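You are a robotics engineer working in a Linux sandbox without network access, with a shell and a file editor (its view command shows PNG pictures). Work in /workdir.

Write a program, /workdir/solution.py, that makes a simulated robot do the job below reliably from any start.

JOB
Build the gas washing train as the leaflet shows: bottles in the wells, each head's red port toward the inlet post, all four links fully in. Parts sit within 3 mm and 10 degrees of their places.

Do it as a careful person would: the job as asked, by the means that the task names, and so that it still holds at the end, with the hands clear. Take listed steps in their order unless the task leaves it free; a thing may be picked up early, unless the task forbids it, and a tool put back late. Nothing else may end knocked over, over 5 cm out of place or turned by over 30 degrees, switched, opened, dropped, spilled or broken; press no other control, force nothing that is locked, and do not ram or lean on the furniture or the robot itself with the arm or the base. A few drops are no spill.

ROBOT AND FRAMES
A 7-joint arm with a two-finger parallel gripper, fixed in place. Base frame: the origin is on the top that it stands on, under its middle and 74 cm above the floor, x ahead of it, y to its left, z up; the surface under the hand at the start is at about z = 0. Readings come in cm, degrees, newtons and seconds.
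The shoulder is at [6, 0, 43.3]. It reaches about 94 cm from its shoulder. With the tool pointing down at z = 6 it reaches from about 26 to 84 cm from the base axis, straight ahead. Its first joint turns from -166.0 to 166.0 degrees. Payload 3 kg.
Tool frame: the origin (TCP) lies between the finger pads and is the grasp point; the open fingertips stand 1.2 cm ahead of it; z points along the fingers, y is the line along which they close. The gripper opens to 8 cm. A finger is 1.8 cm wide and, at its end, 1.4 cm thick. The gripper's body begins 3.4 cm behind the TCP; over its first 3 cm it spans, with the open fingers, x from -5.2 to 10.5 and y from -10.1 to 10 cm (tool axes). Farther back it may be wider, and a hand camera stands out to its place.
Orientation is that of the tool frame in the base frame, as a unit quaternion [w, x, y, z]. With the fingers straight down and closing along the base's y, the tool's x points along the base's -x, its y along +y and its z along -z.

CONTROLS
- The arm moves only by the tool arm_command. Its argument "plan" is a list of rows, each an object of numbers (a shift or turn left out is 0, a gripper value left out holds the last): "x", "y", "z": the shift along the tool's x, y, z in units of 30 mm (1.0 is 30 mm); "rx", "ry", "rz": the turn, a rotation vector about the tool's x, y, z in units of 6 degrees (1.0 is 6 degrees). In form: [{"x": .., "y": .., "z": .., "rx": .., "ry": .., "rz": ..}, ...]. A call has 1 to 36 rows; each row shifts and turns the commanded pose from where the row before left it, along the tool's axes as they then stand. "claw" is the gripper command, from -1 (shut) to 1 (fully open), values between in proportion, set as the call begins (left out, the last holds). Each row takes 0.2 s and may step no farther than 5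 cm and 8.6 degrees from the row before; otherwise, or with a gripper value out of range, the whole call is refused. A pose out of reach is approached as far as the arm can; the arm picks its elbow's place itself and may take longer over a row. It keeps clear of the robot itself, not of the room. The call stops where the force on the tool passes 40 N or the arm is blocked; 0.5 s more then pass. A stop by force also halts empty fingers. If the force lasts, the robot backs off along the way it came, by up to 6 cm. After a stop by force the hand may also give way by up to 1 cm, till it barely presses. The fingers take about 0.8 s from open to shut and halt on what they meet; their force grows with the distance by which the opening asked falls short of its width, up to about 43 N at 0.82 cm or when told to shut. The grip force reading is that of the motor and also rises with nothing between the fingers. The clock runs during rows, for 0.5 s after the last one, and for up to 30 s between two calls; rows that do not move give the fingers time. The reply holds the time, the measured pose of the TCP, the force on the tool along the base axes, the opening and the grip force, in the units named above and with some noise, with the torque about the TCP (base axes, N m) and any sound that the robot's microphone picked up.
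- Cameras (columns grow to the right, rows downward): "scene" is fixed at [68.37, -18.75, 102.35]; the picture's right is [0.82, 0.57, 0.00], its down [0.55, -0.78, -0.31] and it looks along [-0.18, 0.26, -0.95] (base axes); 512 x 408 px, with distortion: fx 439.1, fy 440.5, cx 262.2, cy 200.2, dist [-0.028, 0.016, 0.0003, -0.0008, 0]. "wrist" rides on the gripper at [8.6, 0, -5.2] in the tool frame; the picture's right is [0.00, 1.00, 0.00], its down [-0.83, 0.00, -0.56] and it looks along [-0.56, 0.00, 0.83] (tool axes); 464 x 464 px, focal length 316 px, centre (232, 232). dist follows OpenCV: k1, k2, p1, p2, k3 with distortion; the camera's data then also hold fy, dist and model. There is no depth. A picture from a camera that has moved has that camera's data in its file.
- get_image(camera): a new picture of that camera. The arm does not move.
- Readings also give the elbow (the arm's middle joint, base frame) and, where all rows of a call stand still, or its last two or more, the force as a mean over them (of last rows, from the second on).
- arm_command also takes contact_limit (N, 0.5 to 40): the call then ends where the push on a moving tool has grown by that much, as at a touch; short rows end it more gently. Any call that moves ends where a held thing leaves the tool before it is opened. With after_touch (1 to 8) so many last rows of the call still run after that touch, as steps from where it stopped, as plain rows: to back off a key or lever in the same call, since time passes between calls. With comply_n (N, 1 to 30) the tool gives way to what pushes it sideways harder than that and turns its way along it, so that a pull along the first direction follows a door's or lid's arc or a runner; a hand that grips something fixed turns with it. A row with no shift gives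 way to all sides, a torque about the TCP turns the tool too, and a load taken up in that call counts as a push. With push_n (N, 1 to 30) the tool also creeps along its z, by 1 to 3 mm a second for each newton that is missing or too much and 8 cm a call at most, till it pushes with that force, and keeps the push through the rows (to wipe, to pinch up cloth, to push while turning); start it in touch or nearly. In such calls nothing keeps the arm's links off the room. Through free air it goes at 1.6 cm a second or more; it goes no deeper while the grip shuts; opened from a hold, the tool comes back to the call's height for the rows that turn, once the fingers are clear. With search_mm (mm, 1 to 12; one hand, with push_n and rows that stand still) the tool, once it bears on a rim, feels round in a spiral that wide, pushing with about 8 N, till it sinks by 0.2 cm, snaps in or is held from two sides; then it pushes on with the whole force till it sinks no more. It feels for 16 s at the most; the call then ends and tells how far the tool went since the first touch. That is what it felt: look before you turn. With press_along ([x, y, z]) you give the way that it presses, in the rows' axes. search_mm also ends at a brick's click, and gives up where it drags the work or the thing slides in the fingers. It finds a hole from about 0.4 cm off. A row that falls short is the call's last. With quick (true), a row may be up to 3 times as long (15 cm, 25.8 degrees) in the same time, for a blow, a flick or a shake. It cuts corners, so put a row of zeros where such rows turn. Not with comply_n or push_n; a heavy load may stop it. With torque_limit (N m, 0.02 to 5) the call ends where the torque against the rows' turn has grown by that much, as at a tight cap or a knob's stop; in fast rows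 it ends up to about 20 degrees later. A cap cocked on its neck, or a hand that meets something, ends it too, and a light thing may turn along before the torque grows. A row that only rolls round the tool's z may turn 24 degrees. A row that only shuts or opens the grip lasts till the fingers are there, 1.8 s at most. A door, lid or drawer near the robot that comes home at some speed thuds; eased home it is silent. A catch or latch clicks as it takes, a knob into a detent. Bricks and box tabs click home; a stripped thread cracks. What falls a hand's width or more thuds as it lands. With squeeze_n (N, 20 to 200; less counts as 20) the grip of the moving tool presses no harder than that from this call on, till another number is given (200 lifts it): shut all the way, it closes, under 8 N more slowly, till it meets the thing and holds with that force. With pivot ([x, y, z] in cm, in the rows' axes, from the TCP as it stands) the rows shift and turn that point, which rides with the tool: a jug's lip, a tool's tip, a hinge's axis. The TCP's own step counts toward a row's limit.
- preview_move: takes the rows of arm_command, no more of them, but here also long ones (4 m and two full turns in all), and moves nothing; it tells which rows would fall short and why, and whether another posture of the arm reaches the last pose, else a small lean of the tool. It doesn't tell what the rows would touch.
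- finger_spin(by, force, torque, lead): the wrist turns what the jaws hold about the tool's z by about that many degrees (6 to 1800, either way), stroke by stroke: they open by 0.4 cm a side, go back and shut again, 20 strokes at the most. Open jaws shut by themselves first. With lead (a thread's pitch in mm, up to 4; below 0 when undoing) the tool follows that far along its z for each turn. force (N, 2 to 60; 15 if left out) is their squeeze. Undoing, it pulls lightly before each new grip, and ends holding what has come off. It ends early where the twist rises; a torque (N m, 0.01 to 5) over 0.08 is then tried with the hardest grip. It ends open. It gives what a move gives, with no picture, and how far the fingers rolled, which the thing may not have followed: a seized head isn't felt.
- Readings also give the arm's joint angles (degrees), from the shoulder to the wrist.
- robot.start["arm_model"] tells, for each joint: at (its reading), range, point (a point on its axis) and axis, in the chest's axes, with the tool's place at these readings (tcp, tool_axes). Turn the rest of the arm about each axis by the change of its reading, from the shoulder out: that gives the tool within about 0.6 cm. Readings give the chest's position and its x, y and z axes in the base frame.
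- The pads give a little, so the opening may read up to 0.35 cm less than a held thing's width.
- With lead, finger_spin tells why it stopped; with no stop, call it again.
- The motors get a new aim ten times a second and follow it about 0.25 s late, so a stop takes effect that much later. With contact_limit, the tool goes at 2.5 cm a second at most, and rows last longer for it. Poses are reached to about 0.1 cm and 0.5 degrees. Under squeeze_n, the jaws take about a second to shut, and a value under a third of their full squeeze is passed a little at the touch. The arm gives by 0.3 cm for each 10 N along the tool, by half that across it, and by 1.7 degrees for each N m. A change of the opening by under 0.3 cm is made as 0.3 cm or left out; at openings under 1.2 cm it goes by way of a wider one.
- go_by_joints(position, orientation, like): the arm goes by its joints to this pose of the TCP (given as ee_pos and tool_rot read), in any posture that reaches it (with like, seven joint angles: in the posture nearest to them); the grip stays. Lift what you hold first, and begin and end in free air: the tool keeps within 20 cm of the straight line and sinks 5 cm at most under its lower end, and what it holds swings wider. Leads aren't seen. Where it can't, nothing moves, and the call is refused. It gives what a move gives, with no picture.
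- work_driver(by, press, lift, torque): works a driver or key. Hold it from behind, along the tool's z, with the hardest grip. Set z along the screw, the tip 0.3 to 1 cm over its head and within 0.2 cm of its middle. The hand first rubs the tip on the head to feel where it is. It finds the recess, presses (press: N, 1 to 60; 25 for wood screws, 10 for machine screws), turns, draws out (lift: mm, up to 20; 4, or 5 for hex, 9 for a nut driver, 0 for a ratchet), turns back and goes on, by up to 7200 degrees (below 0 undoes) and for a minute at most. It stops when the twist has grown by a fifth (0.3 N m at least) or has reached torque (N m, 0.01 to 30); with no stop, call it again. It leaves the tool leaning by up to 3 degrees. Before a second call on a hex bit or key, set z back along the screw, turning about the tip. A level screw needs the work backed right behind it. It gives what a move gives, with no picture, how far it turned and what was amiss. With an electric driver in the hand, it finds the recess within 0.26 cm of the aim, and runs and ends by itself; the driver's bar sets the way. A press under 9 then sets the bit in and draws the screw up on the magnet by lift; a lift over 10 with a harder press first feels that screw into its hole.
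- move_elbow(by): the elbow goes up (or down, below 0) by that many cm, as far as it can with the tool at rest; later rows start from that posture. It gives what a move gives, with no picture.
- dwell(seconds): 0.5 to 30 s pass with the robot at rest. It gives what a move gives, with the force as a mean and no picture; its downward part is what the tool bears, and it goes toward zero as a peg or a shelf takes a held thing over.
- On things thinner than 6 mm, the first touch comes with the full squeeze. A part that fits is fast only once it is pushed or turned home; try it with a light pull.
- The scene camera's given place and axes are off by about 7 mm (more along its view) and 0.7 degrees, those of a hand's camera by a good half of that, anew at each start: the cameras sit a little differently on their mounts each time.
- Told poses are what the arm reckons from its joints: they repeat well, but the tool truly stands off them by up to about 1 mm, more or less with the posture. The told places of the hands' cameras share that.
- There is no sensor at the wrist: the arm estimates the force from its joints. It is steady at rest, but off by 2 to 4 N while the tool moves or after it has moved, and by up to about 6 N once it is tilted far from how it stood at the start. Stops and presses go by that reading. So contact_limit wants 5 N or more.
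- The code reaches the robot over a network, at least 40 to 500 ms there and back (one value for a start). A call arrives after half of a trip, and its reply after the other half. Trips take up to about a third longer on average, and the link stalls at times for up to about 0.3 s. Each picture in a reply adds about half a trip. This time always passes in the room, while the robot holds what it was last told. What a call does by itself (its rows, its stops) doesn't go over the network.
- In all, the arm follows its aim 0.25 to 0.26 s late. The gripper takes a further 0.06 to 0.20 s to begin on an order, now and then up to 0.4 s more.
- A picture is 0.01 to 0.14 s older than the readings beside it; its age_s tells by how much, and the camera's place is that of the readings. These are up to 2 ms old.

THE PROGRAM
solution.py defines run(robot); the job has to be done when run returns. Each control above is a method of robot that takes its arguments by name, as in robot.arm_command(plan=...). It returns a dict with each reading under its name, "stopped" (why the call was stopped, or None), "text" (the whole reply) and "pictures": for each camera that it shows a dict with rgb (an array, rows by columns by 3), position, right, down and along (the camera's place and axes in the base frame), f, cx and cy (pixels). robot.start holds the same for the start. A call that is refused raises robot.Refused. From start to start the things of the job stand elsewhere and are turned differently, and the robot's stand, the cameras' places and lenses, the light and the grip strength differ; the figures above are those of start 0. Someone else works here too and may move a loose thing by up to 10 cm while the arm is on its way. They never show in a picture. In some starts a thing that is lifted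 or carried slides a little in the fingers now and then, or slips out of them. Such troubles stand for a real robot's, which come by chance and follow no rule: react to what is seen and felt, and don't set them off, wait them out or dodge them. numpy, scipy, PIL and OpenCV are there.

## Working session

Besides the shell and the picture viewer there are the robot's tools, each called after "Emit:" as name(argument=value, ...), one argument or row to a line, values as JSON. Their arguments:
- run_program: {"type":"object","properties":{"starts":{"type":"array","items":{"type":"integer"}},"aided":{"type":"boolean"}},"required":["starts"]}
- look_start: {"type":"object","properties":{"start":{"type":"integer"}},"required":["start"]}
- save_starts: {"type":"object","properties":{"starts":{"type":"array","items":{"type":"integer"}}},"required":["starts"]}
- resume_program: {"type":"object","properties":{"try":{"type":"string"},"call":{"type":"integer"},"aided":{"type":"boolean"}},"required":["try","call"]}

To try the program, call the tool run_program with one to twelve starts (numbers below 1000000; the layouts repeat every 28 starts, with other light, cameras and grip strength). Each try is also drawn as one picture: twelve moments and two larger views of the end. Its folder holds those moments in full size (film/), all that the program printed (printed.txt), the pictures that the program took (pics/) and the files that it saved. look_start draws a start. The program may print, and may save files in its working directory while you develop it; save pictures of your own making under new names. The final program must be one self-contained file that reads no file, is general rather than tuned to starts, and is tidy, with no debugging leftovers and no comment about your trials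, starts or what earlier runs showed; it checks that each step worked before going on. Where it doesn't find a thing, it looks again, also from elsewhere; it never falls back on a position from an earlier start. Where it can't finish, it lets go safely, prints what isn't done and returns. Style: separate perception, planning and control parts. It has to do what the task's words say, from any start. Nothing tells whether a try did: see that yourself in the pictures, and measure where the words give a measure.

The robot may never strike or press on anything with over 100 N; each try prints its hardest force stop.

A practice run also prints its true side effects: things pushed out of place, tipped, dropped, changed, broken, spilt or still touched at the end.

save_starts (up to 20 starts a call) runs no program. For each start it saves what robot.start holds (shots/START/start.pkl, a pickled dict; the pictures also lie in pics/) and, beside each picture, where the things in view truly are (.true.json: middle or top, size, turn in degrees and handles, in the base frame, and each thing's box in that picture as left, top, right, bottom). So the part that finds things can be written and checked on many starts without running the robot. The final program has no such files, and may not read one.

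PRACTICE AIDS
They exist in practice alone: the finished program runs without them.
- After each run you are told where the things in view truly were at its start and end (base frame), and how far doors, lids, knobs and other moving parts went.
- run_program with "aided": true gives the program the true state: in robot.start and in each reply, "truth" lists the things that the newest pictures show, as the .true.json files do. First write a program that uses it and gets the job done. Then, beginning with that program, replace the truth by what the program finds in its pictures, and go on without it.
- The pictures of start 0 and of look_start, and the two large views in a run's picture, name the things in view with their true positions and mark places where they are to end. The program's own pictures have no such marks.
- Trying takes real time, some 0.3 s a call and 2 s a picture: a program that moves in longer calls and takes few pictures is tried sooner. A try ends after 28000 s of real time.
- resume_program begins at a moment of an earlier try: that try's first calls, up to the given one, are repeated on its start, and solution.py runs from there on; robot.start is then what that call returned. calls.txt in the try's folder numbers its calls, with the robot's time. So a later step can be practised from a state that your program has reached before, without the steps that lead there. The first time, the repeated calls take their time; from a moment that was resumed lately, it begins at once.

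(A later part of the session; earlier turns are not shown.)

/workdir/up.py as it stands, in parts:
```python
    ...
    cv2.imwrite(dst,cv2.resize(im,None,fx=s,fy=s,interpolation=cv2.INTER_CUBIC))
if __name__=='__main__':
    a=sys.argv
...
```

```bash
cd /workdir; cat > summ.py <<'E'
import json,pickle,numpy as np,sys
for s in range(30):
    d=pickle.load(open(f'shots/{s}/start.pkl','rb'))
    T={}
    for c in('scene','wrist'):
        for t in json.load(open(f'shots/{s}/pics/000_{c}.true.json'))['things']:
            T[(t['name'],tuple(t['centre']))]=t
    print('==',s,d['ee_pos'],d['pictures']['scene']['position'])
    for n in sorted(set(k[0] for k in T)):
        print('  ',n[-12:],' | '.join(f"{t['centre']} y{t['yaw']:.0f}"+(f" TILT{t['tilt']}" if t['tilt'] else '') for k,t in T.items() if k[0]==n).replace(' ','',0))
E
python3 summ.py
```

```text
== 0 [48.38, 3.34, 27.98] [ 68.37 -18.75 102.35]
   bottle block [59.0, 13.7, 6.9] y0
   bottle head [83.0, 1.4, 6.9] y25 | [83.0, 7.6, 6.9] y-40 | [83.0, 13.8, 6.9] y15 | [83.0, 20.0, 6.9] y-20
   in kit board [59.5, 10.7, 4.7] y0
   rain leaflet [63.9, 40.7, 13.3] y10
   shing bottle [44.9, 20.5, 5.3] y-136 | [29.1, -3.2, 5.3] y91 | [32.8, 5.2, 5.3] y0
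   tube link [77.1, 6.3, 3.3] y107 | [56.0, 1.2, 3.3] y0 | [64.5, 4.7, 3.3] y85 | [52.2, 25.7, 1.2] y-145 TILT101
== 1 [33.22, 40.6, 31.92] [ 43.15 -25.68 100.53]
   bottle block [54.0, 13.7, 6.9] y0
   bottle head [78.0, 1.4, 6.9] y25 | [78.0, 7.6, 6.9] y-40 | [78.0, 13.8, 6.9] y15 | [78.0, 20.0, 6.9] y-20
   rain leaflet [53.8, 42.9, 13.3] y-3
   shing bottle [50.0, -1.9, 5.3] y98 | [18.1, 20.0, 1.6] y-89 TILT90 | [53.7, 29.3, 2.3] y-3 TILT80 | [27.8, 5.2, 5.3] y0
   tube link [32.6, 20.9, 3.3] y13 | [54.6, 5.1, 3.3] y-148 | [46.1, 5.9, 3.3] y126 | [87.3, 14.5, 0.9] y-11 TILT90
== 2 [46.1, -15.01, 32.46] [108.9  -31.19  86.1 ]
   bottle block [54.0, 8.7, 6.9] y0
   bottle head [78.0, -3.6, 6.9] y25 | [78.0, 2.6, 6.9] y-40 | [78.0, 8.8, 6.9] y15 | [78.0, 15.0, 6.9] y-20
   in kit board [54.5, 5.7, 4.7] y0
   shing bottle [35.1, -3.6, 5.3] y-139 | [26.2, -8.2, 5.3] y99 | [28.2, 17.8, 5.3] y-156 | [27.8, 0.2, 5.3] y0
   tube link [50.1, -6.5, 3.3] y-180 | [61.2, 1.4, 3.3] y-172 | [52.1, 0.5, 3.3] y-146 | [85.2, -4.7, 1.7] y-9 TILT90
== 3 [45.23, -24.41, 28.84] [ 41.97 -69.24 102.4 ]
   bottle block [51.4, -32.0, 6.9] y-45
   bottle head [59.7, -57.7, 6.9] y-20 | [64.1, -53.3, 6.9] y-85 | [68.4, -48.9, 6.9] y-30 | [72.8, -44.5, 6.9] y-65
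   in kit board [49.6, -34.5, 4.7] y-45
   rain leaflet [75.2, -14.7, 13.3] y-62
   shing bottle [40.6, -8.9, 5.3] y-144 | [32.8, -17.3, 5.3] y-140 | [21.4, -23.4, 5.3] y23 | [26.9, -19.5, 5.3] y-45
   tube link [33.5, -27.3, 3.3] y-135 | [40.4, -38.7, 3.3] y-45 | [52.7, -44.5, 3.3] y6 | [59.5, -27.3, 3.3] y58
== 4 [23.78, 33.5, 35.3] [ 49.26 -13.48 107.91]
   bottle head [83.0, -3.6, 6.9] y25 | [83.0, 2.6, 6.9] y-40 | [83.0, 8.8, 6.9] y15 | [83.0, 15.0, 6.9] y-20
   shing bottle [35.2, 12.5, 5.3] y106 | [40.7, 19.6, 5.3] y-70 | [41.0, 12.9, 5.3] y107 | [32.8, 0.2, 5.3] y0
   tube link [43.3, -5.5, 3.3] y-135 | [59.4, 1.4, 3.3] y-154 | [66.9, -0.4, 3.3] y-126 | [67.8, 19.2, 3.3] y-157
== 5 [42.26, -13.65, 29.23] [ 58.61 -12.55 105.93]
   bottle block [59.0, 13.7, 6.9] y0
   bottle head [83.0, 1.4, 6.9] y25 | [83.0, 7.6, 6.9] y-40 | [83.0, 13.8, 6.9] y15 | [83.0, 20.0, 6.9] y-20
   in kit board [59.5, 10.7, 4.7] y0
   shing bottle [44.6, 21.5, 5.3] y147 | [23.3, -5.9, 1.6] y91 TILT90 | [39.4, 9.6, 5.3] y64 | [32.8, 5.2, 5.3] y0
   tube link [58.0, -3.6, 3.3] y-172 | [58.1, 4.4, 3.3] y-118 | [50.3, 5.8, 3.3] y9 | [63.9, 23.6, 1.7] y43 TILT90
== 6 [34.47, 39.46, 32.95] [ 39.75 -17.27 101.17]
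   bottle head [83.0, -3.6, 6.9] y25 | [83.0, 2.6, 6.9] y-40 | [83.0, 8.8, 6.9] y15 | [83.0, 15.0, 6.9] y-20
   rain leaflet [71.0, 34.1, 13.3] y-3
   shing bottle [45.1, 25.7, 1.6] y-178 TILT90 | [32.9, 15.5, 5.3] y-154 | [60.6, 17.1, 5.3] y94 | [32.8, 0.2, 5.3] y0
   tube link [39.8, 1.0, 3.3] y152 | [52.2, -0.5, 3.3] y3 | [61.5, 1.9, 3.3] y-152 | [45.0, 1.3, 3.3] y-114
== 7 [44.42, -20.76, 36.88] [ 23.16 -62.25  97.66]
   bottle block [51.4, -32.0, 6.9] y-45
   bottle head [59.7, -57.7, 6.9] y-20 | [64.1, -53.3, 6.9] y-85 | [68.4, -48.9, 6.9] y-30 | [72.8, -44.5, 6.9] y-65
   in kit board [49.6, -34.5, 4.7] y-45
   rain leaflet [70.0, -11.1, 13.3] y-48
   shing bottle [40.9, -6.9, 5.3] y149 | [26.2, -28.1, 5.3] y159 | [15.5, -17.0, 1.6] y44 TILT90 | [26.9, -19.5, 5.3] y-45
   tube link [35.2, -9.9, 3.3] y-70 | [43.1, -36.2, 3.3] y-87 | [49.5, -47.8, 3.3] y-152 | [30.1, -37.6, 1.1] y144 TILT101
== 8 [21.52, 34.39, 33.27] [43.19  9.54 98.51]
   bottle block [39.1, 44.3, 6.9] y45
   bottle head [64.8, 52.6, 6.9] y70 | [60.4, 57.0, 6.9] y5 | [56.0, 61.4, 6.9] y60 | [51.6, 65.8, 6.9] y25
   in kit board [41.6, 42.6, 4.7] y45
   rain leaflet [14.9, 62.0, 13.3] y55
   shing bottle [24.2, 26.2, 5.3] y145 | [31.9, 13.5, 5.3] y52 | [37.3, 53.0, 5.3] y83 | [26.6, 19.8, 5.3] y45
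   tube link [19.5, 33.3, 3.3] y-72 | [48.5, 43.7, 3.3] y151 | [46.8, 37.3, 3.3] y39 | [60.0, 39.8, 0.9] y-180 TILT90
== 9 [31.74, 43.74, 27.09] [105.78  46.64  69.67]
   bottle block [32.0, 51.4, 6.9] y45
   bottle head [57.7, 59.7, 6.9] y70 | [53.3, 64.1, 6.9] y5 | [48.9, 68.4, 6.9] y60 | [44.5, 72.8, 6.9] y25
   in kit board [34.5, 49.6, 4.7] y45
   rain leaflet [8.3, 67.8, 13.3] y37
   shing bottle [20.3, 49.3, 5.3] y-16 | [11.9, 38.5, 5.3] y-76 | [45.7, 41.6, 5.3] y113 | [19.5, 26.9, 5.3] y45
   tube link [41.0, 34.5, 1.2] y162 TILT92 | [35.1, 43.4, 3.3] y139 | [46.1, 47.9, 3.3] y-60 | [27.2, 23.3, 1.7] y142 TILT90
== 10 [47.08, -5.38, 35.95] [ 51.93 -30.56  99.98]
   bottle block [54.0, 8.7, 6.9] y0
   bottle head [78.0, -3.6, 6.9] y25 | [78.0, 2.6, 6.9] y-40 | [78.0, 8.8, 6.9] y15 | [78.0, 15.0, 6.9] y-20
   in kit board [54.5, 5.7, 4.7] y0
   shing bottle [28.6, -6.2, 5.3] y-70 | [36.2, -3.9, 5.3] y56 | [27.8, 0.2, 5.3] y0
   tube link [51.4, 17.9, 3.3] y114 | [54.9, 2.8, 3.3] y-164 | [61.3, 3.0, 3.3] y-14 | [60.0, -7.5, 1.7] y-133 TILT90
== 11 [45.3, 11.89, 27.1] [76.03 36.84 96.7 ]
   bottle block [39.1, 44.3, 6.9] y45
   bottle head [64.8, 52.6, 6.9] y70 | [60.4, 57.0, 6.9] y5 | [56.0, 61.4, 6.9] y60 | [51.6, 65.8, 6.9] y25
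   in kit board [41.6, 42.6, 4.7] y45
   shing bottle [21.6, 48.9, 2.4] y155 TILT78 | [37.1, 32.7, 5.3] y18 | [28.6, 55.6, 3.0] y62 TILT69 | [26.6, 19.8, 5.3] y45
   tube link [34.2, 20.0, 3.3] y-30 | [45.8, 33.3, 3.3] y45 | [51.1, 46.4, 3.3] y-36 | [50.1, 30.2, 1.7] y-130 TILT90
== 12 [46.17, -14.96, 30.07] [109.74 -26.16  76.49]
   bottle block [59.0, 13.7, 6.9] y0
   bottle head [83.0, 1.4, 6.9] y25 | [83.0, 7.6, 6.9] y-40 | [83.0, 13.8, 6.9] y15 | [83.0, 20.0, 6.9] y-20
   in kit board [59.5, 10.7, 4.7] y0
   shing bottle [41.2, 19.4, 5.3] y149 | [41.8, 7.6, 5.3] y172 | [53.4, 21.4, 5.3] y170 | [32.8, 5.2, 5.3] y0
   tube link [41.7, -2.4, 3.3] y28 | [56.0, 1.2, 3.3] y0 | [50.4, 6.4, 3.3] y74 | [68.5, -2.3, 3.3] y-155
== 13 [45.37, -22.98, 30.82] [ 48.53 -32.96 136.2 ]
   bottle block [54.0, 8.7, 6.9] y0
   bottle head [78.0, -3.6, 6.9] y25 | [78.0, 2.6, 6.9] y-40 | [78.0, 8.8, 6.9] y15 | [78.0, 15.0, 6.9] y-20
   in kit board [54.5, 5.7, 4.7] y0
   shing bottle [32.8, 16.6, 5.3] y-163 | [26.7, 15.8, 5.3] y-63 | [48.3, 16.9, 5.3] y72 | [27.8, 0.2, 5.3] y0
   tube link [72.0, -0.3, 3.3] y-139 | [63.0, 0.5, 3.3] y141 | [55.0, 1.0, 3.3] y-82 | [84.4, 14.6, 1.7] y-45 TILT90
== 14 [51.72, 21.38, 33.32] [ 59.54 -28.6  132.79]
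   bottle block [54.0, 8.7, 6.9] y0
   bottle head [78.0, -3.6, 6.9] y25 | [78.0, 2.6, 6.9] y-40 | [78.0, 8.8, 6.9] y15 | [78.0, 15.0, 6.9] y-20
   in kit board [54.5, 5.7, 4.7] y0
   rain leaflet [59.0, 36.2, 13.3] y5
   shing bottle [34.5, 5.1, 5.3] y117 | [26.2, 12.8, 5.3] y-112 | [52.5, 15.4, 5.3] y-114 | [27.8, 0.2, 5.3] y0
   tube link [25.8, -7.1, 3.3] y27 | [58.8, 1.1, 3.3] y-1 | [58.1, -3.8, 3.3] y0 | [68.2, 21.2, 0.9] y-66 TILT90
== 15 [20.65, 49.98, 27.71] [67.46 39.82 93.67]
   bottle block [32.0, 51.4, 6.9] y45
   bottle head [57.7, 59.7, 6.9] y70 | [53.3, 64.1, 6.9] y5 | [48.9, 68.4, 6.9] y60 | [44.5, 72.8, 6.9] y25
   in kit board [34.5, 49.6, 4.7] y45
   rain leaflet [8.3, 68.6, 13.3] y51
   shing bottle [46.6, 55.6, 5.3] y-163 | [23.1, 56.3, 5.3] y121 | [18.3, 53.2, 5.3] y-166 | [19.5, 26.9, 5.3] y45
   tube link [28.8, 21.0, 0.9] y61 TILT91 | [39.0, 48.4, 3.3] y-86 | [34.5, 40.6, 3.3] y45 | [28.6, 61.9, 1.7] y133 TILT90
== 16 [34.98, 33.12, 26.69] [ 58.28 -29.57 102.86]
   bottle block [59.0, 3.7, 6.9] y0
   bottle head [83.0, -8.6, 6.9] y25 | [83.0, -2.4, 6.9] y-40 | [83.0, 3.8, 6.9] y15 | [83.0, 10.0, 6.9] y-20
   rain leaflet [63.6, 29.8, 13.3] y5
   shing bottle [72.7, -3.1, 5.3] y-112 | [56.4, 11.2, 5.3] y99 | [46.6, -11.7, 5.3] y-17 | [32.8, -4.8, 5.3] y0
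   tube link [36.5, -9.6, 3.3] y-142 | [50.4, -6.7, 3.3] y-179 | [61.6, -4.4, 3.3] y48 | [66.4, 12.9, 3.3] y-49
== 17 [48.24, -27.12, 31.65] [ 38.11  -8.67 102.56]
   bottle head [83.0, 1.4, 6.9] y25 | [83.0, 7.6, 6.9] y-40 | [83.0, 13.8, 6.9] y15 | [83.0, 20.0, 6.9] y-20
   shing bottle [61.5, -2.8, 5.3] y-2 | [54.1, 24.8, 5.3] y-132 | [24.0, 18.6, 1.6] y-91 TILT90 | [32.8, 5.2, 5.3] y0
   tube link [43.1, -2.4, 1.7] y-131 TILT90 | [54.0, 7.0, 3.3] y-5 | [61.7, 5.6, 3.3] y-27 | [88.6, -9.2, 0.7] y101 TILT90
== 18 [25.59, 33.29, 29.95] [ 80.84 -16.01  98.5 ]
   bottle block [54.0, 13.7, 6.9] y0
   bottle head [78.0, 1.4, 6.9] y25 | [78.0, 7.6, 6.9] y-40 | [78.0, 13.8, 6.9] y15 | [78.0, 20.0, 6.9] y-20
   rain leaflet [49.9, 41.7, 13.3] y-5
   shing bottle [64.2, 20.3, 5.3] y108 | [29.0, -0.7, 5.3] y-72 | [32.5, 29.4, 2.1] y-33 TILT82 | [27.8, 5.2, 5.3] y0
   tube link [40.3, -0.1, 3.3] y171 | [48.8, 1.1, 3.3] y116 | [56.4, 6.3, 3.3] y167 | [72.9, 19.4, 3.3] y-102
== 19 [45.24, 27.29, 34.73] [94.19 39.26 84.17]
   bottle block [35.6, 47.9, 6.9] y45
   bottle head [61.2, 56.2, 6.9] y70 | [56.8, 60.5, 6.9] y5 | [52.5, 64.9, 6.9] y60 | [48.1, 69.3, 6.9] y25
   in kit board [38.0, 46.1, 4.7] y45
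   shing bottle [35.4, 23.8, 5.3] y-108 | [31.5, 32.0, 5.3] y139 | [32.6, 55.9, 5.3] y156 | [23.0, 23.3, 5.3] y45
   tube link [17.5, 36.7, 3.3] y-116 | [45.8, 49.4, 3.3] y40 | [44.0, 44.3, 3.3] y117 | [38.4, 60.7, 3.3] y-103
== 20 [29.39, 46.3, 30.21] [110.22 -43.85  62.31]
   bottle head [83.0, 1.4, 6.9] y25 | [83.0, 7.6, 6.9] y-40 | [83.0, 13.8, 6.9] y15 | [83.0, 20.0, 6.9] y-20
   rain leaflet [55.4, 43.2, 13.3] y-7
   shing bottle [59.3, 21.0, 5.3] y144 | [38.8, 18.2, 5.3] y-126 | [46.8, 20.2, 5.3] y-4 | [32.8, 5.2, 5.3] y0
   tube link [73.0, -2.6, 1.7] y48 TILT90 | [56.0, 7.4, 3.3] y-154 | [63.2, 1.2, 3.3] y0 | [43.5, -4.8, 1.1] y173 TILT102
== 21 [46.51, 27.61, 34.71] [55.59 -9.72 99.14]
   bottle block [59.0, 13.7, 6.9] y0
   bottle head [83.0, 1.4, 6.9] y25 | [83.0, 7.6, 6.9] y-40 | [83.0, 13.8, 6.9] y15 | [83.0, 20.0, 6.9] y-20
   in kit board [59.5, 10.7, 4.7] y0
   rain leaflet [53.9, 40.3, 13.3] y4
   shing bottle [59.6, 21.0, 5.3] y-175 | [45.1, 21.9, 5.3] y69 | [36.6, 20.5, 5.3] y7 | [32.8, 5.2, 5.3] y0
   tube link [72.6, -2.7, 3.3] y-166 | [57.3, 5.8, 3.3] y44 | [63.2, 1.2, 3.3] y0 | [45.4, 6.1, 3.3] y170
== 22 [44.4, 8.63, 31.1] [ 86.63  18.45 126.66]
   bottle head [64.8, 52.6, 6.9] y70 | [60.4, 57.0, 6.9] y5 | [56.0, 61.4, 6.9] y60 | [51.6, 65.8, 6.9] y25
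   shing bottle [22.8, 38.4, 5.3] y-12 | [27.0, 43.8, 5.3] y69 | [30.0, 28.4, 5.3] y156 | [26.6, 19.8, 5.3] y45
   tube link [43.7, 22.7, 0.9] y158 TILT90 | [49.7, 45.2, 3.3] y83 | [46.0, 38.9, 3.3] y121 | [37.8, 21.4, 3.3] y-168
== 23 [46.76, 30.89, 34.71] [ 57.88 -27.53 101.91]
   bottle block [59.0, 8.7, 6.9] y0
   bottle head [83.0, -3.6, 6.9] y25 | [83.0, 2.6, 6.9] y-40 | [83.0, 8.8, 6.9] y15 | [83.0, 15.0, 6.9] y-20
   in kit board [59.5, 5.7, 4.7] y0
   rain leaflet [57.5, 37.5, 13.3] y10
   shing bottle [32.2, -5.8, 5.3] y-26 | [23.1, 17.5, 1.6] y88 TILT90 | [49.5, 19.9, 5.3] y61 | [32.8, 0.2, 5.3] y0
   tube link [67.4, 16.1, 3.3] y39 | [55.3, 1.9, 3.3] y48 | [63.2, -3.8, 3.3] y0 | [79.3, 21.4, 1.3] y-146 TILT74
== 24 [46.86, 11.62, 33.7] [ 59.25 -23.8  134.67]
   bottle block [54.0, 13.7, 6.9] y0
   bottle head [78.0, 1.4, 6.9] y25 | [78.0, 7.6, 6.9] y-40 | [78.0, 13.8, 6.9] y15 | [78.0, 20.0, 6.9] y-20
   in kit board [54.5, 10.7, 4.7] y0
   rain leaflet [50.6, 43.5, 13.3] y-8
   shing bottle [35.2, 5.3, 5.3] y108 | [48.8, 29.6, 1.6] y-173 TILT89 | [38.0, 21.5, 5.3] y159 | [27.8, 5.2, 5.3] y0
   tube link [59.7, 21.3, 3.3] y-114 | [50.9, 5.0, 3.3] y128 | [58.2, 1.2, 3.3] y0 | [67.2, 27.0, 0.9] y-165 TILT90
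== 25 [26.54, 47.42, 34.46] [ 53.58  28.37 104.67]
   bottle block [39.1, 44.3, 6.9] y45
   bottle head [64.8, 52.6, 6.9] y70 | [60.4, 57.0, 6.9] y5 | [56.0, 61.4, 6.9] y60 | [51.6, 65.8, 6.9] y25
   in kit board [41.6, 42.6, 4.7] y45
   rain leaflet [13.6, 59.7, 13.3] y44
   shing bottle [17.1, 36.2, 5.3] y-101 | [35.8, 19.5, 5.3] y-86 | [33.0, 28.3, 5.3] y160 | [26.6, 19.8, 5.3] y45
   tube link [23.9, 40.3, 3.3] y-169 | [49.3, 46.6, 3.3] y37 | [45.3, 40.2, 3.3] y2 | [48.0, 60.6, 3.3] y-47
== 26 [52.43, -6.56, 34.49] [114.7  -29.43  65.28]
   bottle block [59.0, 13.7, 6.9] y0
   bottle head [83.0, 1.4, 6.9] y25 | [83.0, 7.6, 6.9] y-40 | [83.0, 13.8, 6.9] y15 | [83.0, 20.0, 6.9] y-20
   in kit board [59.5, 10.7, 4.7] y0
   shing bottle [41.2, 10.4, 5.3] y-103 | [39.0, -0.3, 5.3] y-27 | [39.0, 22.8, 5.3] y-123 | [32.8, 5.2, 5.3] y0
   tube link [70.6, 23.7, 3.3] y-38 | [61.3, 4.9, 3.3] y11 | [63.2, 1.2, 3.3] y0 | [58.2, 23.3, 1.7] y-64 TILT90
== 27 [21.62, -48.87, 37.41] [ 43.01 -68.73 100.09]
   bottle block [44.3, -39.1, 6.9] y-45
   bottle head [52.6, -64.8, 6.9] y-20 | [57.0, -60.4, 6.9] y-85 | [61.4, -56.0, 6.9] y-30 | [65.8, -51.6, 6.9] y-65
   in kit board [42.6, -41.6, 4.7] y-45
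   shing bottle [60.5, -39.7, 5.3] y-22 | [11.9, -29.3, 5.3] y-41 | [18.8, -37.2, 5.3] y68 | [19.8, -26.6, 5.3] y-45
   tube link [28.3, -34.7, 3.3] y-83 | [38.1, -45.5, 3.3] y-74 | [45.0, -50.3, 3.3] y-95 | [44.8, -29.1, 3.3] y-68
== 28 [46.84, -11.72, 26.93] [ 78.87 -14.21 101.2 ]
   bottle block [59.0, 13.7, 6.9] y0
   bottle head [83.0, 1.4, 6.9] y25 | [83.0, 7.6, 6.9] y-40 | [83.0, 13.8, 6.9] y15 | [83.0, 20.0, 6.9] y-20
   in kit board [59.5, 10.7, 4.7] y0
   shing bottle [36.7, 12.9, 5.3] y18 | [44.9, 20.5, 5.3] y-136 | [29.1, -3.2, 5.3] y91 | [32.8, 5.2, 5.3] y0
   tube link [77.1, 6.3, 3.3] y107 | [56.0, 1.2, 3.3] y0 | [64.5, 4.8, 3.3] y85 | [52.2, 25.7, 1.2] y-145 TILT101
== 29 [41.58, -13.1, 34.35] [ 71.79 -18.08 103.18]
   bottle block [54.0, 13.7, 6.9] y0
   bottle head [78.0, 1.4, 6.9] y25 | [78.0, 7.6, 6.9] y-40 | [78.0, 13.8, 6.9] y15 | [78.0, 20.0, 6.9] y-20
   in kit board [54.5, 10.7, 4.7] y0
   shing bottle [50.0, -1.9, 5.3] y98 | [18.1, 20.0, 1.6] y-89 TILT90 | [53.7, 29.3, 2.3] y-3 TILT80 | [27.8, 5.2, 5.3] y0
   tube link [32.6, 20.9, 3.3] y13 | [54.6, 5.1, 3.3] y-148 | [46.1, 5.9, 3.3] y126 | [87.3, 14.5, 0.9] y-11 TILT90
```

```bash
cd /workdir; cat > mont.py <<'E'
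import cv2,numpy as np,sys
def mont(files,dst,cols,s=1.0,labels=None):
    ims=[cv2.imread(f) if isinstance(f,str) else f for f in files]
    ims=[cv2.resize(i,None,fx=s,fy=s,interpolation=cv2.INTER_CUBIC) for i in ims]
    h=max(i.shape[0] for i in ims);w=max(i.shape[1] for i in ims)
    rows=(len(ims)+cols-1)//cols
    M=np.zeros((rows*h,cols*w,3),np.uint8)
    for k,i in enumerate(ims):
        r,c=divmod(k,cols);M[r*h:r*h+i.shape[0],c*w:c*w+i.shape[1]]=i
        if labels: cv2.putText(M,str(labels[k]),(c*w+4,r*h+18),0,0.6,(0,255,255),2)
    cv2.imwrite(dst,M)
if __name__=='__main__':
    mont(sys.argv[4:],sys.argv[1],int(sys.argv[2]),float(sys.argv[3]),[f.split('/')[-1][:-4] for f in sys.argv[4:]])
E
python3 -c "
from mont import mont
mont([f'shots/{s}/pics/000_scene.png' for s in range(1,13)],'v/a.png',4,1.0,list(range(1,13)))
mont([f'shots/{s}/pics/000_scene.png' for s in range(13,28)],'v/b.png',4,1.0,list(range(13,28)))
"
```

```text
(no output)
```

View /workdir/v/a.png

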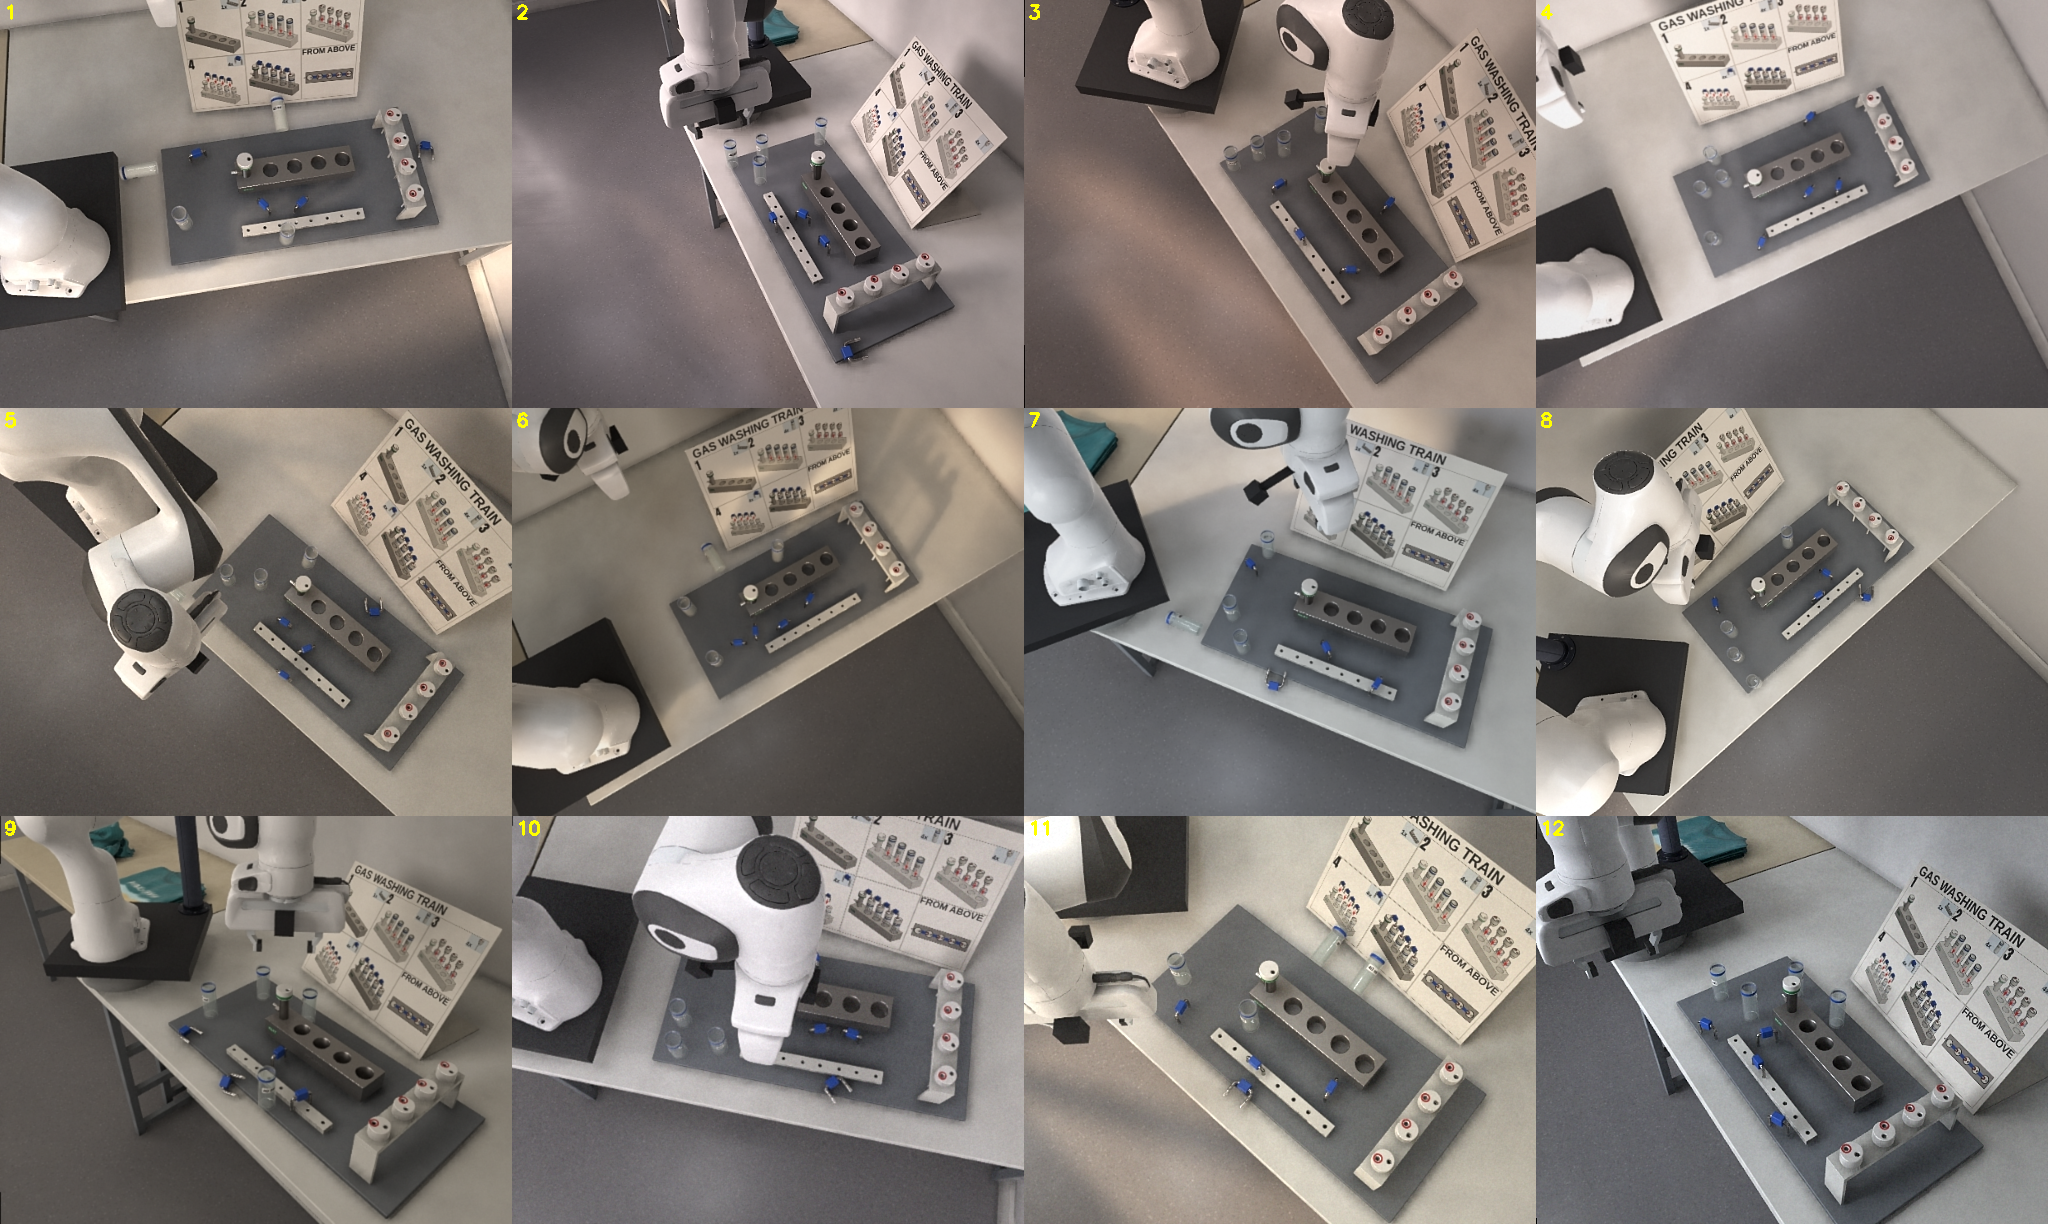

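View /workdir/v/b.png

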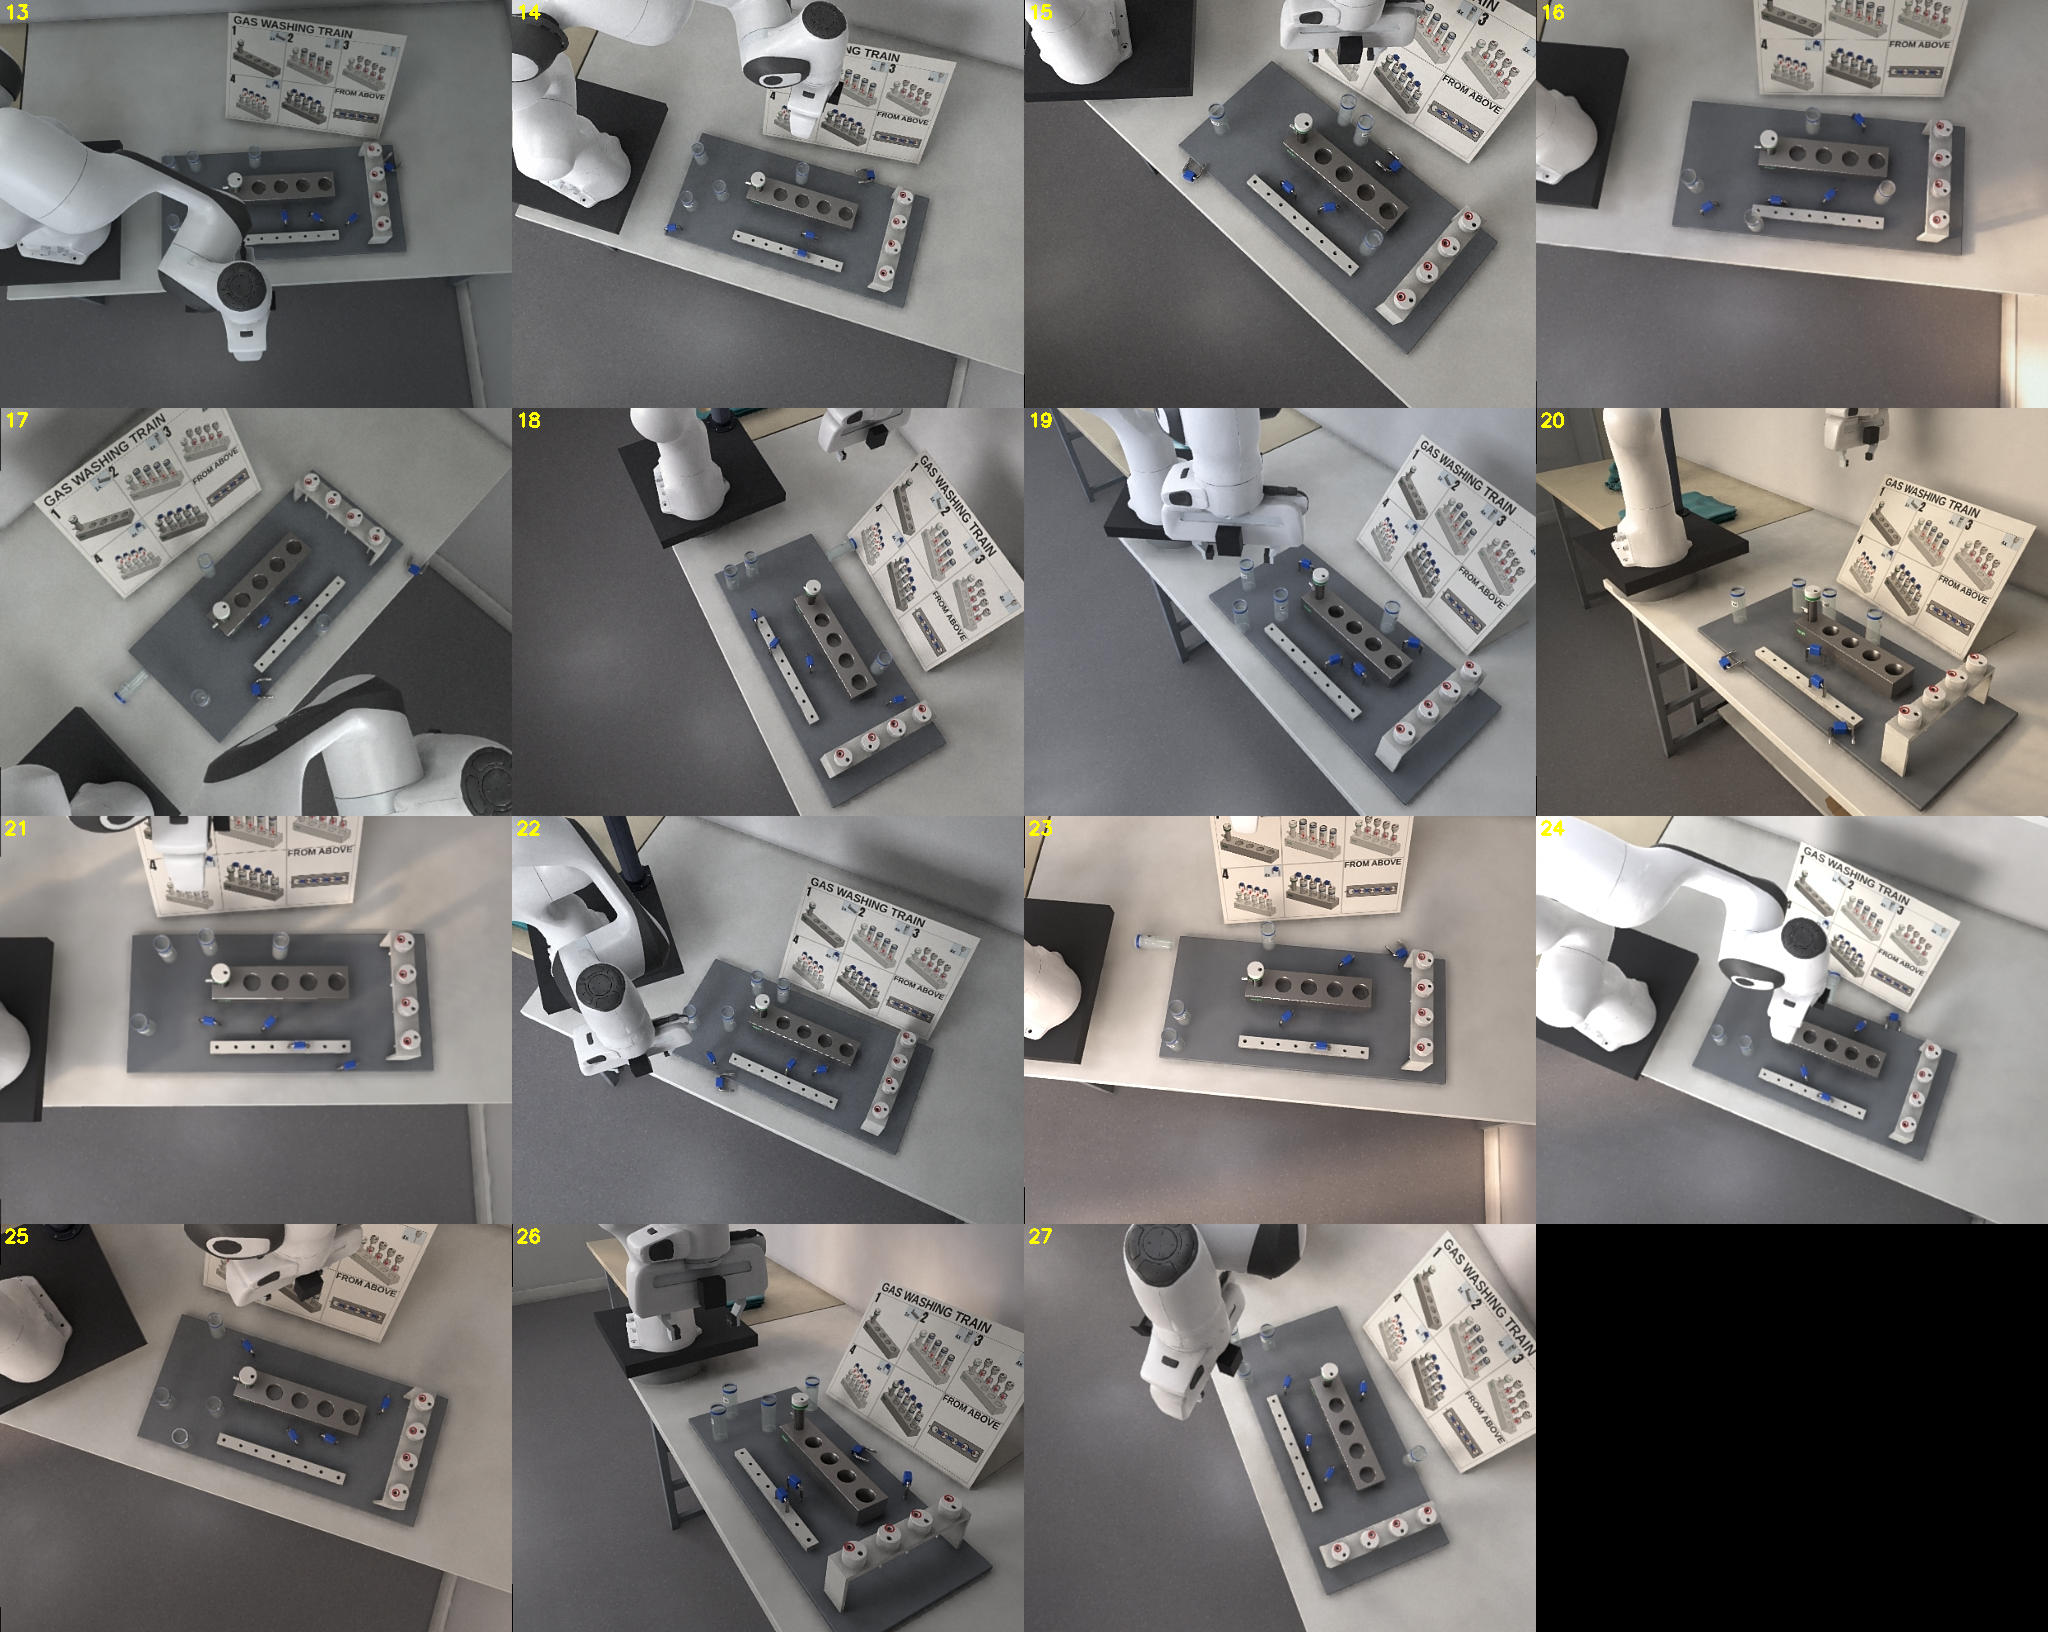

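```bash
cd /workdir; cat > base.py <<'E'
import numpy as np, pickle, time
from scipy.spatial.transform import Rotation as Rot
def quat2R(q): return Rot.from_quat([q[1],q[2],q[3],q[0]]).as_matrix()
def R2quat(R):
    q=Rot.from_matrix(R).as_quat(); return [float(q[3]),float(q[0]),float(q[1]),float(q[2])]
def rz(d): return Rot.from_euler('z',d,degrees=True).as_matrix()
def ry(d): return Rot.from_euler('y',d,degrees=True).as_matrix()
def rx(d): return Rot.from_euler('x',d,degrees=True).as_matrix()
DOWN=np.diag([-1.,1,-1])
class Arm:
    def __init__(s,robot):
        s.r=robot; s.take(robot.start); s.log=[]
    def take(s,o):
        s.o=o; s.p=np.array(o['ee_pos'],float); s.R=quat2R(o['tool_rot']); return o
    def rows(s,p,R,step=4.5,turn=8):
        p=np.array(p,float)
        w=Rot.from_matrix(s.R.T@R).as_rotvec()
        n=max(1,int(np.ceil(max(np.linalg.norm(p-s.p)/step,np.degrees(np.linalg.norm(w))/turn))))
        rows=[];Rc=s.R
        for i in range(n):
            d=Rc.T@(p-s.p)/n/3; a=np.degrees(w)/n/6
            rows.append(dict(x=d[0],y=d[1],z=d[2],rx=a[0],ry=a[1],rz=a[2]))
            Rc=Rc@Rot.from_rotvec(w/n).as_matrix()
        return [{k:float(v) for k,v in r.items()} for r in rows]
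    def go(s,p,R=None,step=4.5,turn=8,**kw):
        R=s.R if R is None else R
        rows=s.rows(p,R,step,turn)
        while rows:
            o=s.take(s.r.arm_command(plan=rows[:36],**kw)); rows=rows[36:]
            if o['stopped']: print('STOP',o['stopped']); break
        return o
    def snap(s,name,cam='wrist'):
        o=s.r.get_image(camera=cam)
        pic=o['pictures'][cam]
        s.log.append((name,dict(pic),s.p.copy(),s.R.copy(),o.get('truth')))
        return pic
    def save(s,f='log.pkl'): pickle.dump(s.log,open(f,'wb'))
def look_pose(target,dist,yaw,elev):
    """tool pose so that camera looks at target from dist; yaw = heading of look; elev= depression"""
    R=rz(yaw)@ry(elev-56.0)@DOWN
    along=R@np.array([-0.56,0,0.83]);along/=np.linalg.norm(along)
    return np.array(target)-along*dist-R@np.array([8.6,0,-5.2]),R
E
cat > exp1.py <<'E'
def run(robot):
    a=Arm(robot)
    print(robot.start.get('truth'))
    views=[('post',(49,13.7,10),20,0,80),('post2',(50,13.7,8),20,70,50),('wells',(61,13.7,5),24,0,85),('wells2',(61,13.7,5),20,60,56),
     ('link',(64.5,4.7,3.5),19,0,56),('link2',(56,1.2,3.5),19,80,45),('heads',(83,7.6,8),22,0,45),('heads2',(83,7.6,11),17,0,62),
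     ('bottle',(32.8,5.2,5),22,90,50),('bottle2',(44.9,20.5,5),22,60,56),('leaf',(63,38,12),32,90,45),('ll',(52.2,25.7,1.2),22,60,70)]
    for n,t,d,y,e in views:
        p,R=look_pose(t,d,y,e)
        a.go([a.p[0],a.p[1],max(a.p[2],22)])
        t0=time.time()
        o=a.go([p[0],p[1],max(p[2],22)],R)
        o=a.go(p,R)
        print(n,p.round(2),a.p,o['joint angles'],list(o['pictures']),time.time()-t0)
        a.snap(n)
    print(o['text']); print(o.keys())
    a.save()
E
cat base.py exp1.py > solution.py; python3 -c "
from base import *
for n,t,d,y,e in [('post',(49,13.7,10),20,0,80),('post2',(50,13.7,8),20,70,50),('wells',(61,13.7,5),24,0,85),('wells2',(61,13.7,5),20,60,56),
     ('link',(64.5,4.7,3.5),19,0,56),('link2',(56,1.2,3.5),19,80,45),('heads',(83,7.6,8),22,0,45),('heads2',(83,7.6,11),17,0,62),
     ('bottle',(32.8,5.2,5),22,90,50),('bottle2',(44.9,20.5,5),22,60,56),('leaf',(63,38,12),32,90,45),('ll',(52.2,25.7,1.2),22,60,70)]:
  p,R=look_pose(t,d,y,e);print(n,p.round(1),R[:,2].round(2),(R@[-0.56,0,0.83]).round(2))"
```

```text
post [51.3 13.7 21.4] [-0.41  0.   -0.91] [ 0.17  0.   -0.99]
post2 [48.7 10.2 19. ] [ 0.04  0.1  -0.99] [ 0.22  0.6  -0.77]
wells [63.9 13.7 20.2] [-0.48  0.   -0.87] [ 0.09  0.   -1.  ]
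wells2 [59.7 11.5 16.4] [ 0.  0. -1.] [ 0.28  0.48 -0.83]
link [62.5  4.7 14.1] [ 0.  0. -1.] [ 0.56  0.   -0.83]
link2 [55.3 -2.7 13.5] [ 0.03  0.19 -0.98] [ 0.12  0.7  -0.71]
heads [76.9  7.6 20.1] [ 0.19  0.   -0.98] [ 0.71  0.   -0.71]
heads2 [83.   7.6 19.9] [-0.1   0.   -0.99] [ 0.47  0.   -0.88]
bottle [32.8  0.2 17.6] [ 0.    0.1  -0.99] [ 0.    0.64 -0.77]
bottle2 [43.  17.3 18. ] [ 0.  0. -1.] [ 0.28  0.48 -0.83]
leaf [63.  24.8 31.2] [ 0.    0.19 -0.98] [ 0.    0.71 -0.71]
ll [52.  25.3 14.7] [-0.12 -0.21 -0.97] [ 0.17  0.3  -0.94]
```

Emit:
run_program(
  starts=[0],
  aided=true,
)

```text
start 0: the program ran to its end; ended at 52 s after 48 calls; force stops 0; side effects: none; picture: runs/004_start0/film.png
truly, at the start (base frame, cm): bottle head middle [83.0, 1.4, 6.9], turned 25.0 degrees; tube link middle [77.1, 6.3, 3.3], turned 107.0 degrees; gas washing bottle middle [44.9, 20.5, 5.3], turned -136.0 degrees; bottle head middle [83.0, 7.6, 6.9], turned -40.0 degrees; tube link middle [56.0, 1.2, 3.3], turned 0.0 degrees; gas washing bottle middle [29.1, -3.2, 5.3], turned 91.0 degrees; bottle head middle [83.0, 13.8, 6.9], turned 15.0 degrees; tube link middle [64.5, 4.7, 3.3], turned 85.0 degrees; gas washing bottle middle [32.8, 5.2, 5.3], turned 0.0 degrees; bottle head middle [83.0, 20.0, 6.9], turned -20.0 degrees; tube link middle [52.2, 25.7, 1.2], turned -145.0 degrees; bottle block middle [59.0, 13.7, 6.9], turned 0.0 degrees; gas train kit board middle [59.5, 10.7, 4.7], turned 0.0 degrees; gas train leaflet middle [63.9, 40.7, 13.3], turned 10.0 degrees
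truly, at the end (base frame, cm): gas washing bottle middle [36.7, 12.9, 5.3], turned 17.0 degrees; bottle head middle [83.0, 1.4, 6.9], turned 25.0 degrees; tube link middle [77.1, 6.3, 3.3], turned 107.0 degrees; gas washing bottle middle [44.9, 20.5, 5.3], turned -136.0 degrees; bottle head middle [83.0, 7.6, 6.9], turned -40.0 degrees; tube link middle [56.0, 1.2, 3.3], turned 0.0 degrees; gas washing bottle middle [29.1, -3.2, 5.3], turned 91.0 degrees; bottle head middle [83.0, 13.8, 6.9], turned 15.0 degrees; tube link middle [64.5, 4.7, 3.3], turned 85.0 degrees; gas washing bottle middle [32.8, 5.2, 5.3], turned 0.0 degrees; bottle head middle [83.0, 20.0, 6.9], turned -20.0 degrees; tube link middle [52.2, 25.7, 1.2], turned -145.0 degrees; bottle block middle [59.0, 13.7, 6.9], turned 0.0 degrees; gas train leaflet middle [63.9, 40.7, 13.3], turned 10.0 degrees; gas train kit board middle [59.5, 10.7, 4.7], turned 0.0 degrees
, 25.7, 1.2], 'size': [4.6, 1.3, 4.5], 'yaw': -145.0, 'tilt': 101, 'foot_top_z': [-0.1, 2.6]}, {'name': 'bottle block', 'centre': [59.0, 13.7, 6.9], 'size': [28.2, 6.6, 11.8], 'yaw': 0.0, 'tilt': 0, 'foot_top_z': [1.0, 12.8]}, {'name': 'gas train kit board', 'centre': [59.5, 10.7, 4.7], 'size': [62.0, 29.0, 9.4], 'yaw': 0.0, 'tilt': 0, 'foot_top_z': [0.0, 9.4]}, {'name': 'gas train leaflet', 'centre': [63.9, 40.7, 13.3], 'size': [42.0, 19.3, 26.5], 'yaw': 10.0, 'tilt': 0, 'foot_top_z': [0.0, 26.5]}]
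post [51.27 13.7  21.45] [51.24 13.68 21.46] [7.1, 19.5, 7.9, 125.2, 4.0, 58.5, 12.1] [] 2.0159952640533447
post2 [48.71 10.17 19.05] [48.71 10.23 19.06] [-2.9, 10.8, 15.5, 150.7, 8.2, 15.9, -65.2] [] 3.6371748447418213
wells [63.91 13.7  20.19] [63.89 13.71 20.18] [8.5, 41.6, 3.7, 89.5, 3.4, 77.2, 10.0] [] 3.362762928009033
wells2 [59.71 11.46 16.38] [59.76 11.41 16.36] [0.8, 27.4, 10.3, 126.3, -9.7, 27.2, -41.2] [] 3.0840702056884766
link [62.47  4.7  14.05] [62.53  4.63 14.12] [4.4, 31.9, 0.3, 122.4, -0.4, 25.4, 5.3] [] 3.360485792160034
link2 [55.3  -2.74 13.47] [55.25 -2.72 13.46] [-23.8, 26.9, 18.0, 137.0, 9.5, 17.3, -96.7] [] 4.360474348068237
heads [76.88  7.6  20.09] [76.95  7.59 20.12] [11.3, 41.1, -5.5, 97.1, 4.3, 30.9, 3.9] [] 2.816857099533081
heads2 [83.03  7.6  19.94] [83.1   7.57 19.9 ] [7.4, 66.2, -4.2, 46.5, 4.6, 73.3, 3.9] [] 1.7760627269744873
bottle [32.8   0.15 17.58] [32.81  0.23 17.6 ] [-69.4, -22.7, 87.7, 171.2, 76.5, 29.4, -145.6] [] 6.606987476348877
bottle2 [43.05 17.29 18.04] [43.14 17.26 18.06] [-69.5, -46.5, 105.8, 147.6, 74.7, 46.5, -85.1] [] 2.596029043197632
leaf [63.   24.8  31.16] [63.09 24.79 31.15] [-98.9, -43.2, 109.8, 109.2, 58.7, 64.8, -103.7] [] 3.872819423675537
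ll [51.98 25.32 14.75] [52.01 25.36 14.68] [-86.6, -62.2, 115.4, 117.3, 58.0, 62.0, -64.8] [] 3.8064064979553223
time_s: 51.7
ee_pos: [52.01, 25.36, 14.68]
tool_rot: [-0.108, -0.497, 0.859, -0.059]
wrist_force: [1.3, -0.3, -0.5]
moment: [0.02, -0.02, 0.2]
width: 7.99
gripper_force: 0.0
joint angles: [-86.6, -62.2, 115.4, 117.3, 58.0, 62.0, -64.8]
elbow: [11.7, 29.99, 54.9]
joints allow a turn about the tool's z of: [190.0, -170.0]
chest position: [0.01, 0.0, 43.29]
chest axes: [[1.0, 0.0, 0.0], [0.0, 1.0, 0.0], [0.0, 0.0, 1.0]]
dict_keys(['stopped', 'text', 'time_s', 'ee_pos', 'tool_rot', 'wrist_force', 'moment', 'width', 'gripper_force', 'joint angles', 'elbow', "joints allow a turn about the tool's z of", 'chest position', 'chest axes', 'truth', 'pictures'])
```

```bash
cd /workdir; ls runs/004_start0 runs/004_start0/pics; cat runs/004_start0/calls.txt | head -20; python3 -c "
import pickle,cv2,glob
from mont import mont
L=pickle.load(open(glob.glob('runs/004_start0/**/log.pkl',recursive=True)[0],'rb'))
ims=[l[1]['rgb'][:,:,::-1].copy() for l in L]
mont(ims[:6],'v/a.png',3,1.45,[l[0] for l in L[:6]])
mont(ims[6:],'v/b.png',3,1.45,[l[0] for l in L[6:]])
"
```

```text
runs/004_start0:
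calls.txt
film
film.png
log.pkl
pics
printed.txt
solution.py

runs/004_start0/pics:
000_scene.json
000_scene.png
000_wrist.json
000_wrist.png
004_wrist.json
004_wrist.png
009_wrist.json
009_wrist.png
014_wrist.json
014_wrist.png
018_wrist.json
018_wrist.png
023_wrist.json
023_wrist.png
028_wrist.json
028_wrist.png
033_wrist.json
033_wrist.png
037_wrist.json
037_wrist.png
042_wrist.json
042_wrist.png
046_wrist.json
046_wrist.png
051_wrist.json
051_wrist.png
056_wrist.json
056_wrist.png
1 0.8 s arm_command
2 2.2 s arm_command
3 3.1 s arm_command
4 3.2 s get_image
5 4.1 s arm_command
6 6.9 s arm_command
7 7.8 s arm_command
8 7.9 s get_image
9 8.8 s arm_command
10 11.4 s arm_command
11 12.3 s arm_command
12 12.4 s get_image
13 13.3 s arm_command
14 15.7 s arm_command
15 16.8 s arm_command
16 16.9 s get_image
17 18.0 s arm_command
18 20.2 s arm_command
19 21.2 s arm_command
20 21.4 s get_image
```

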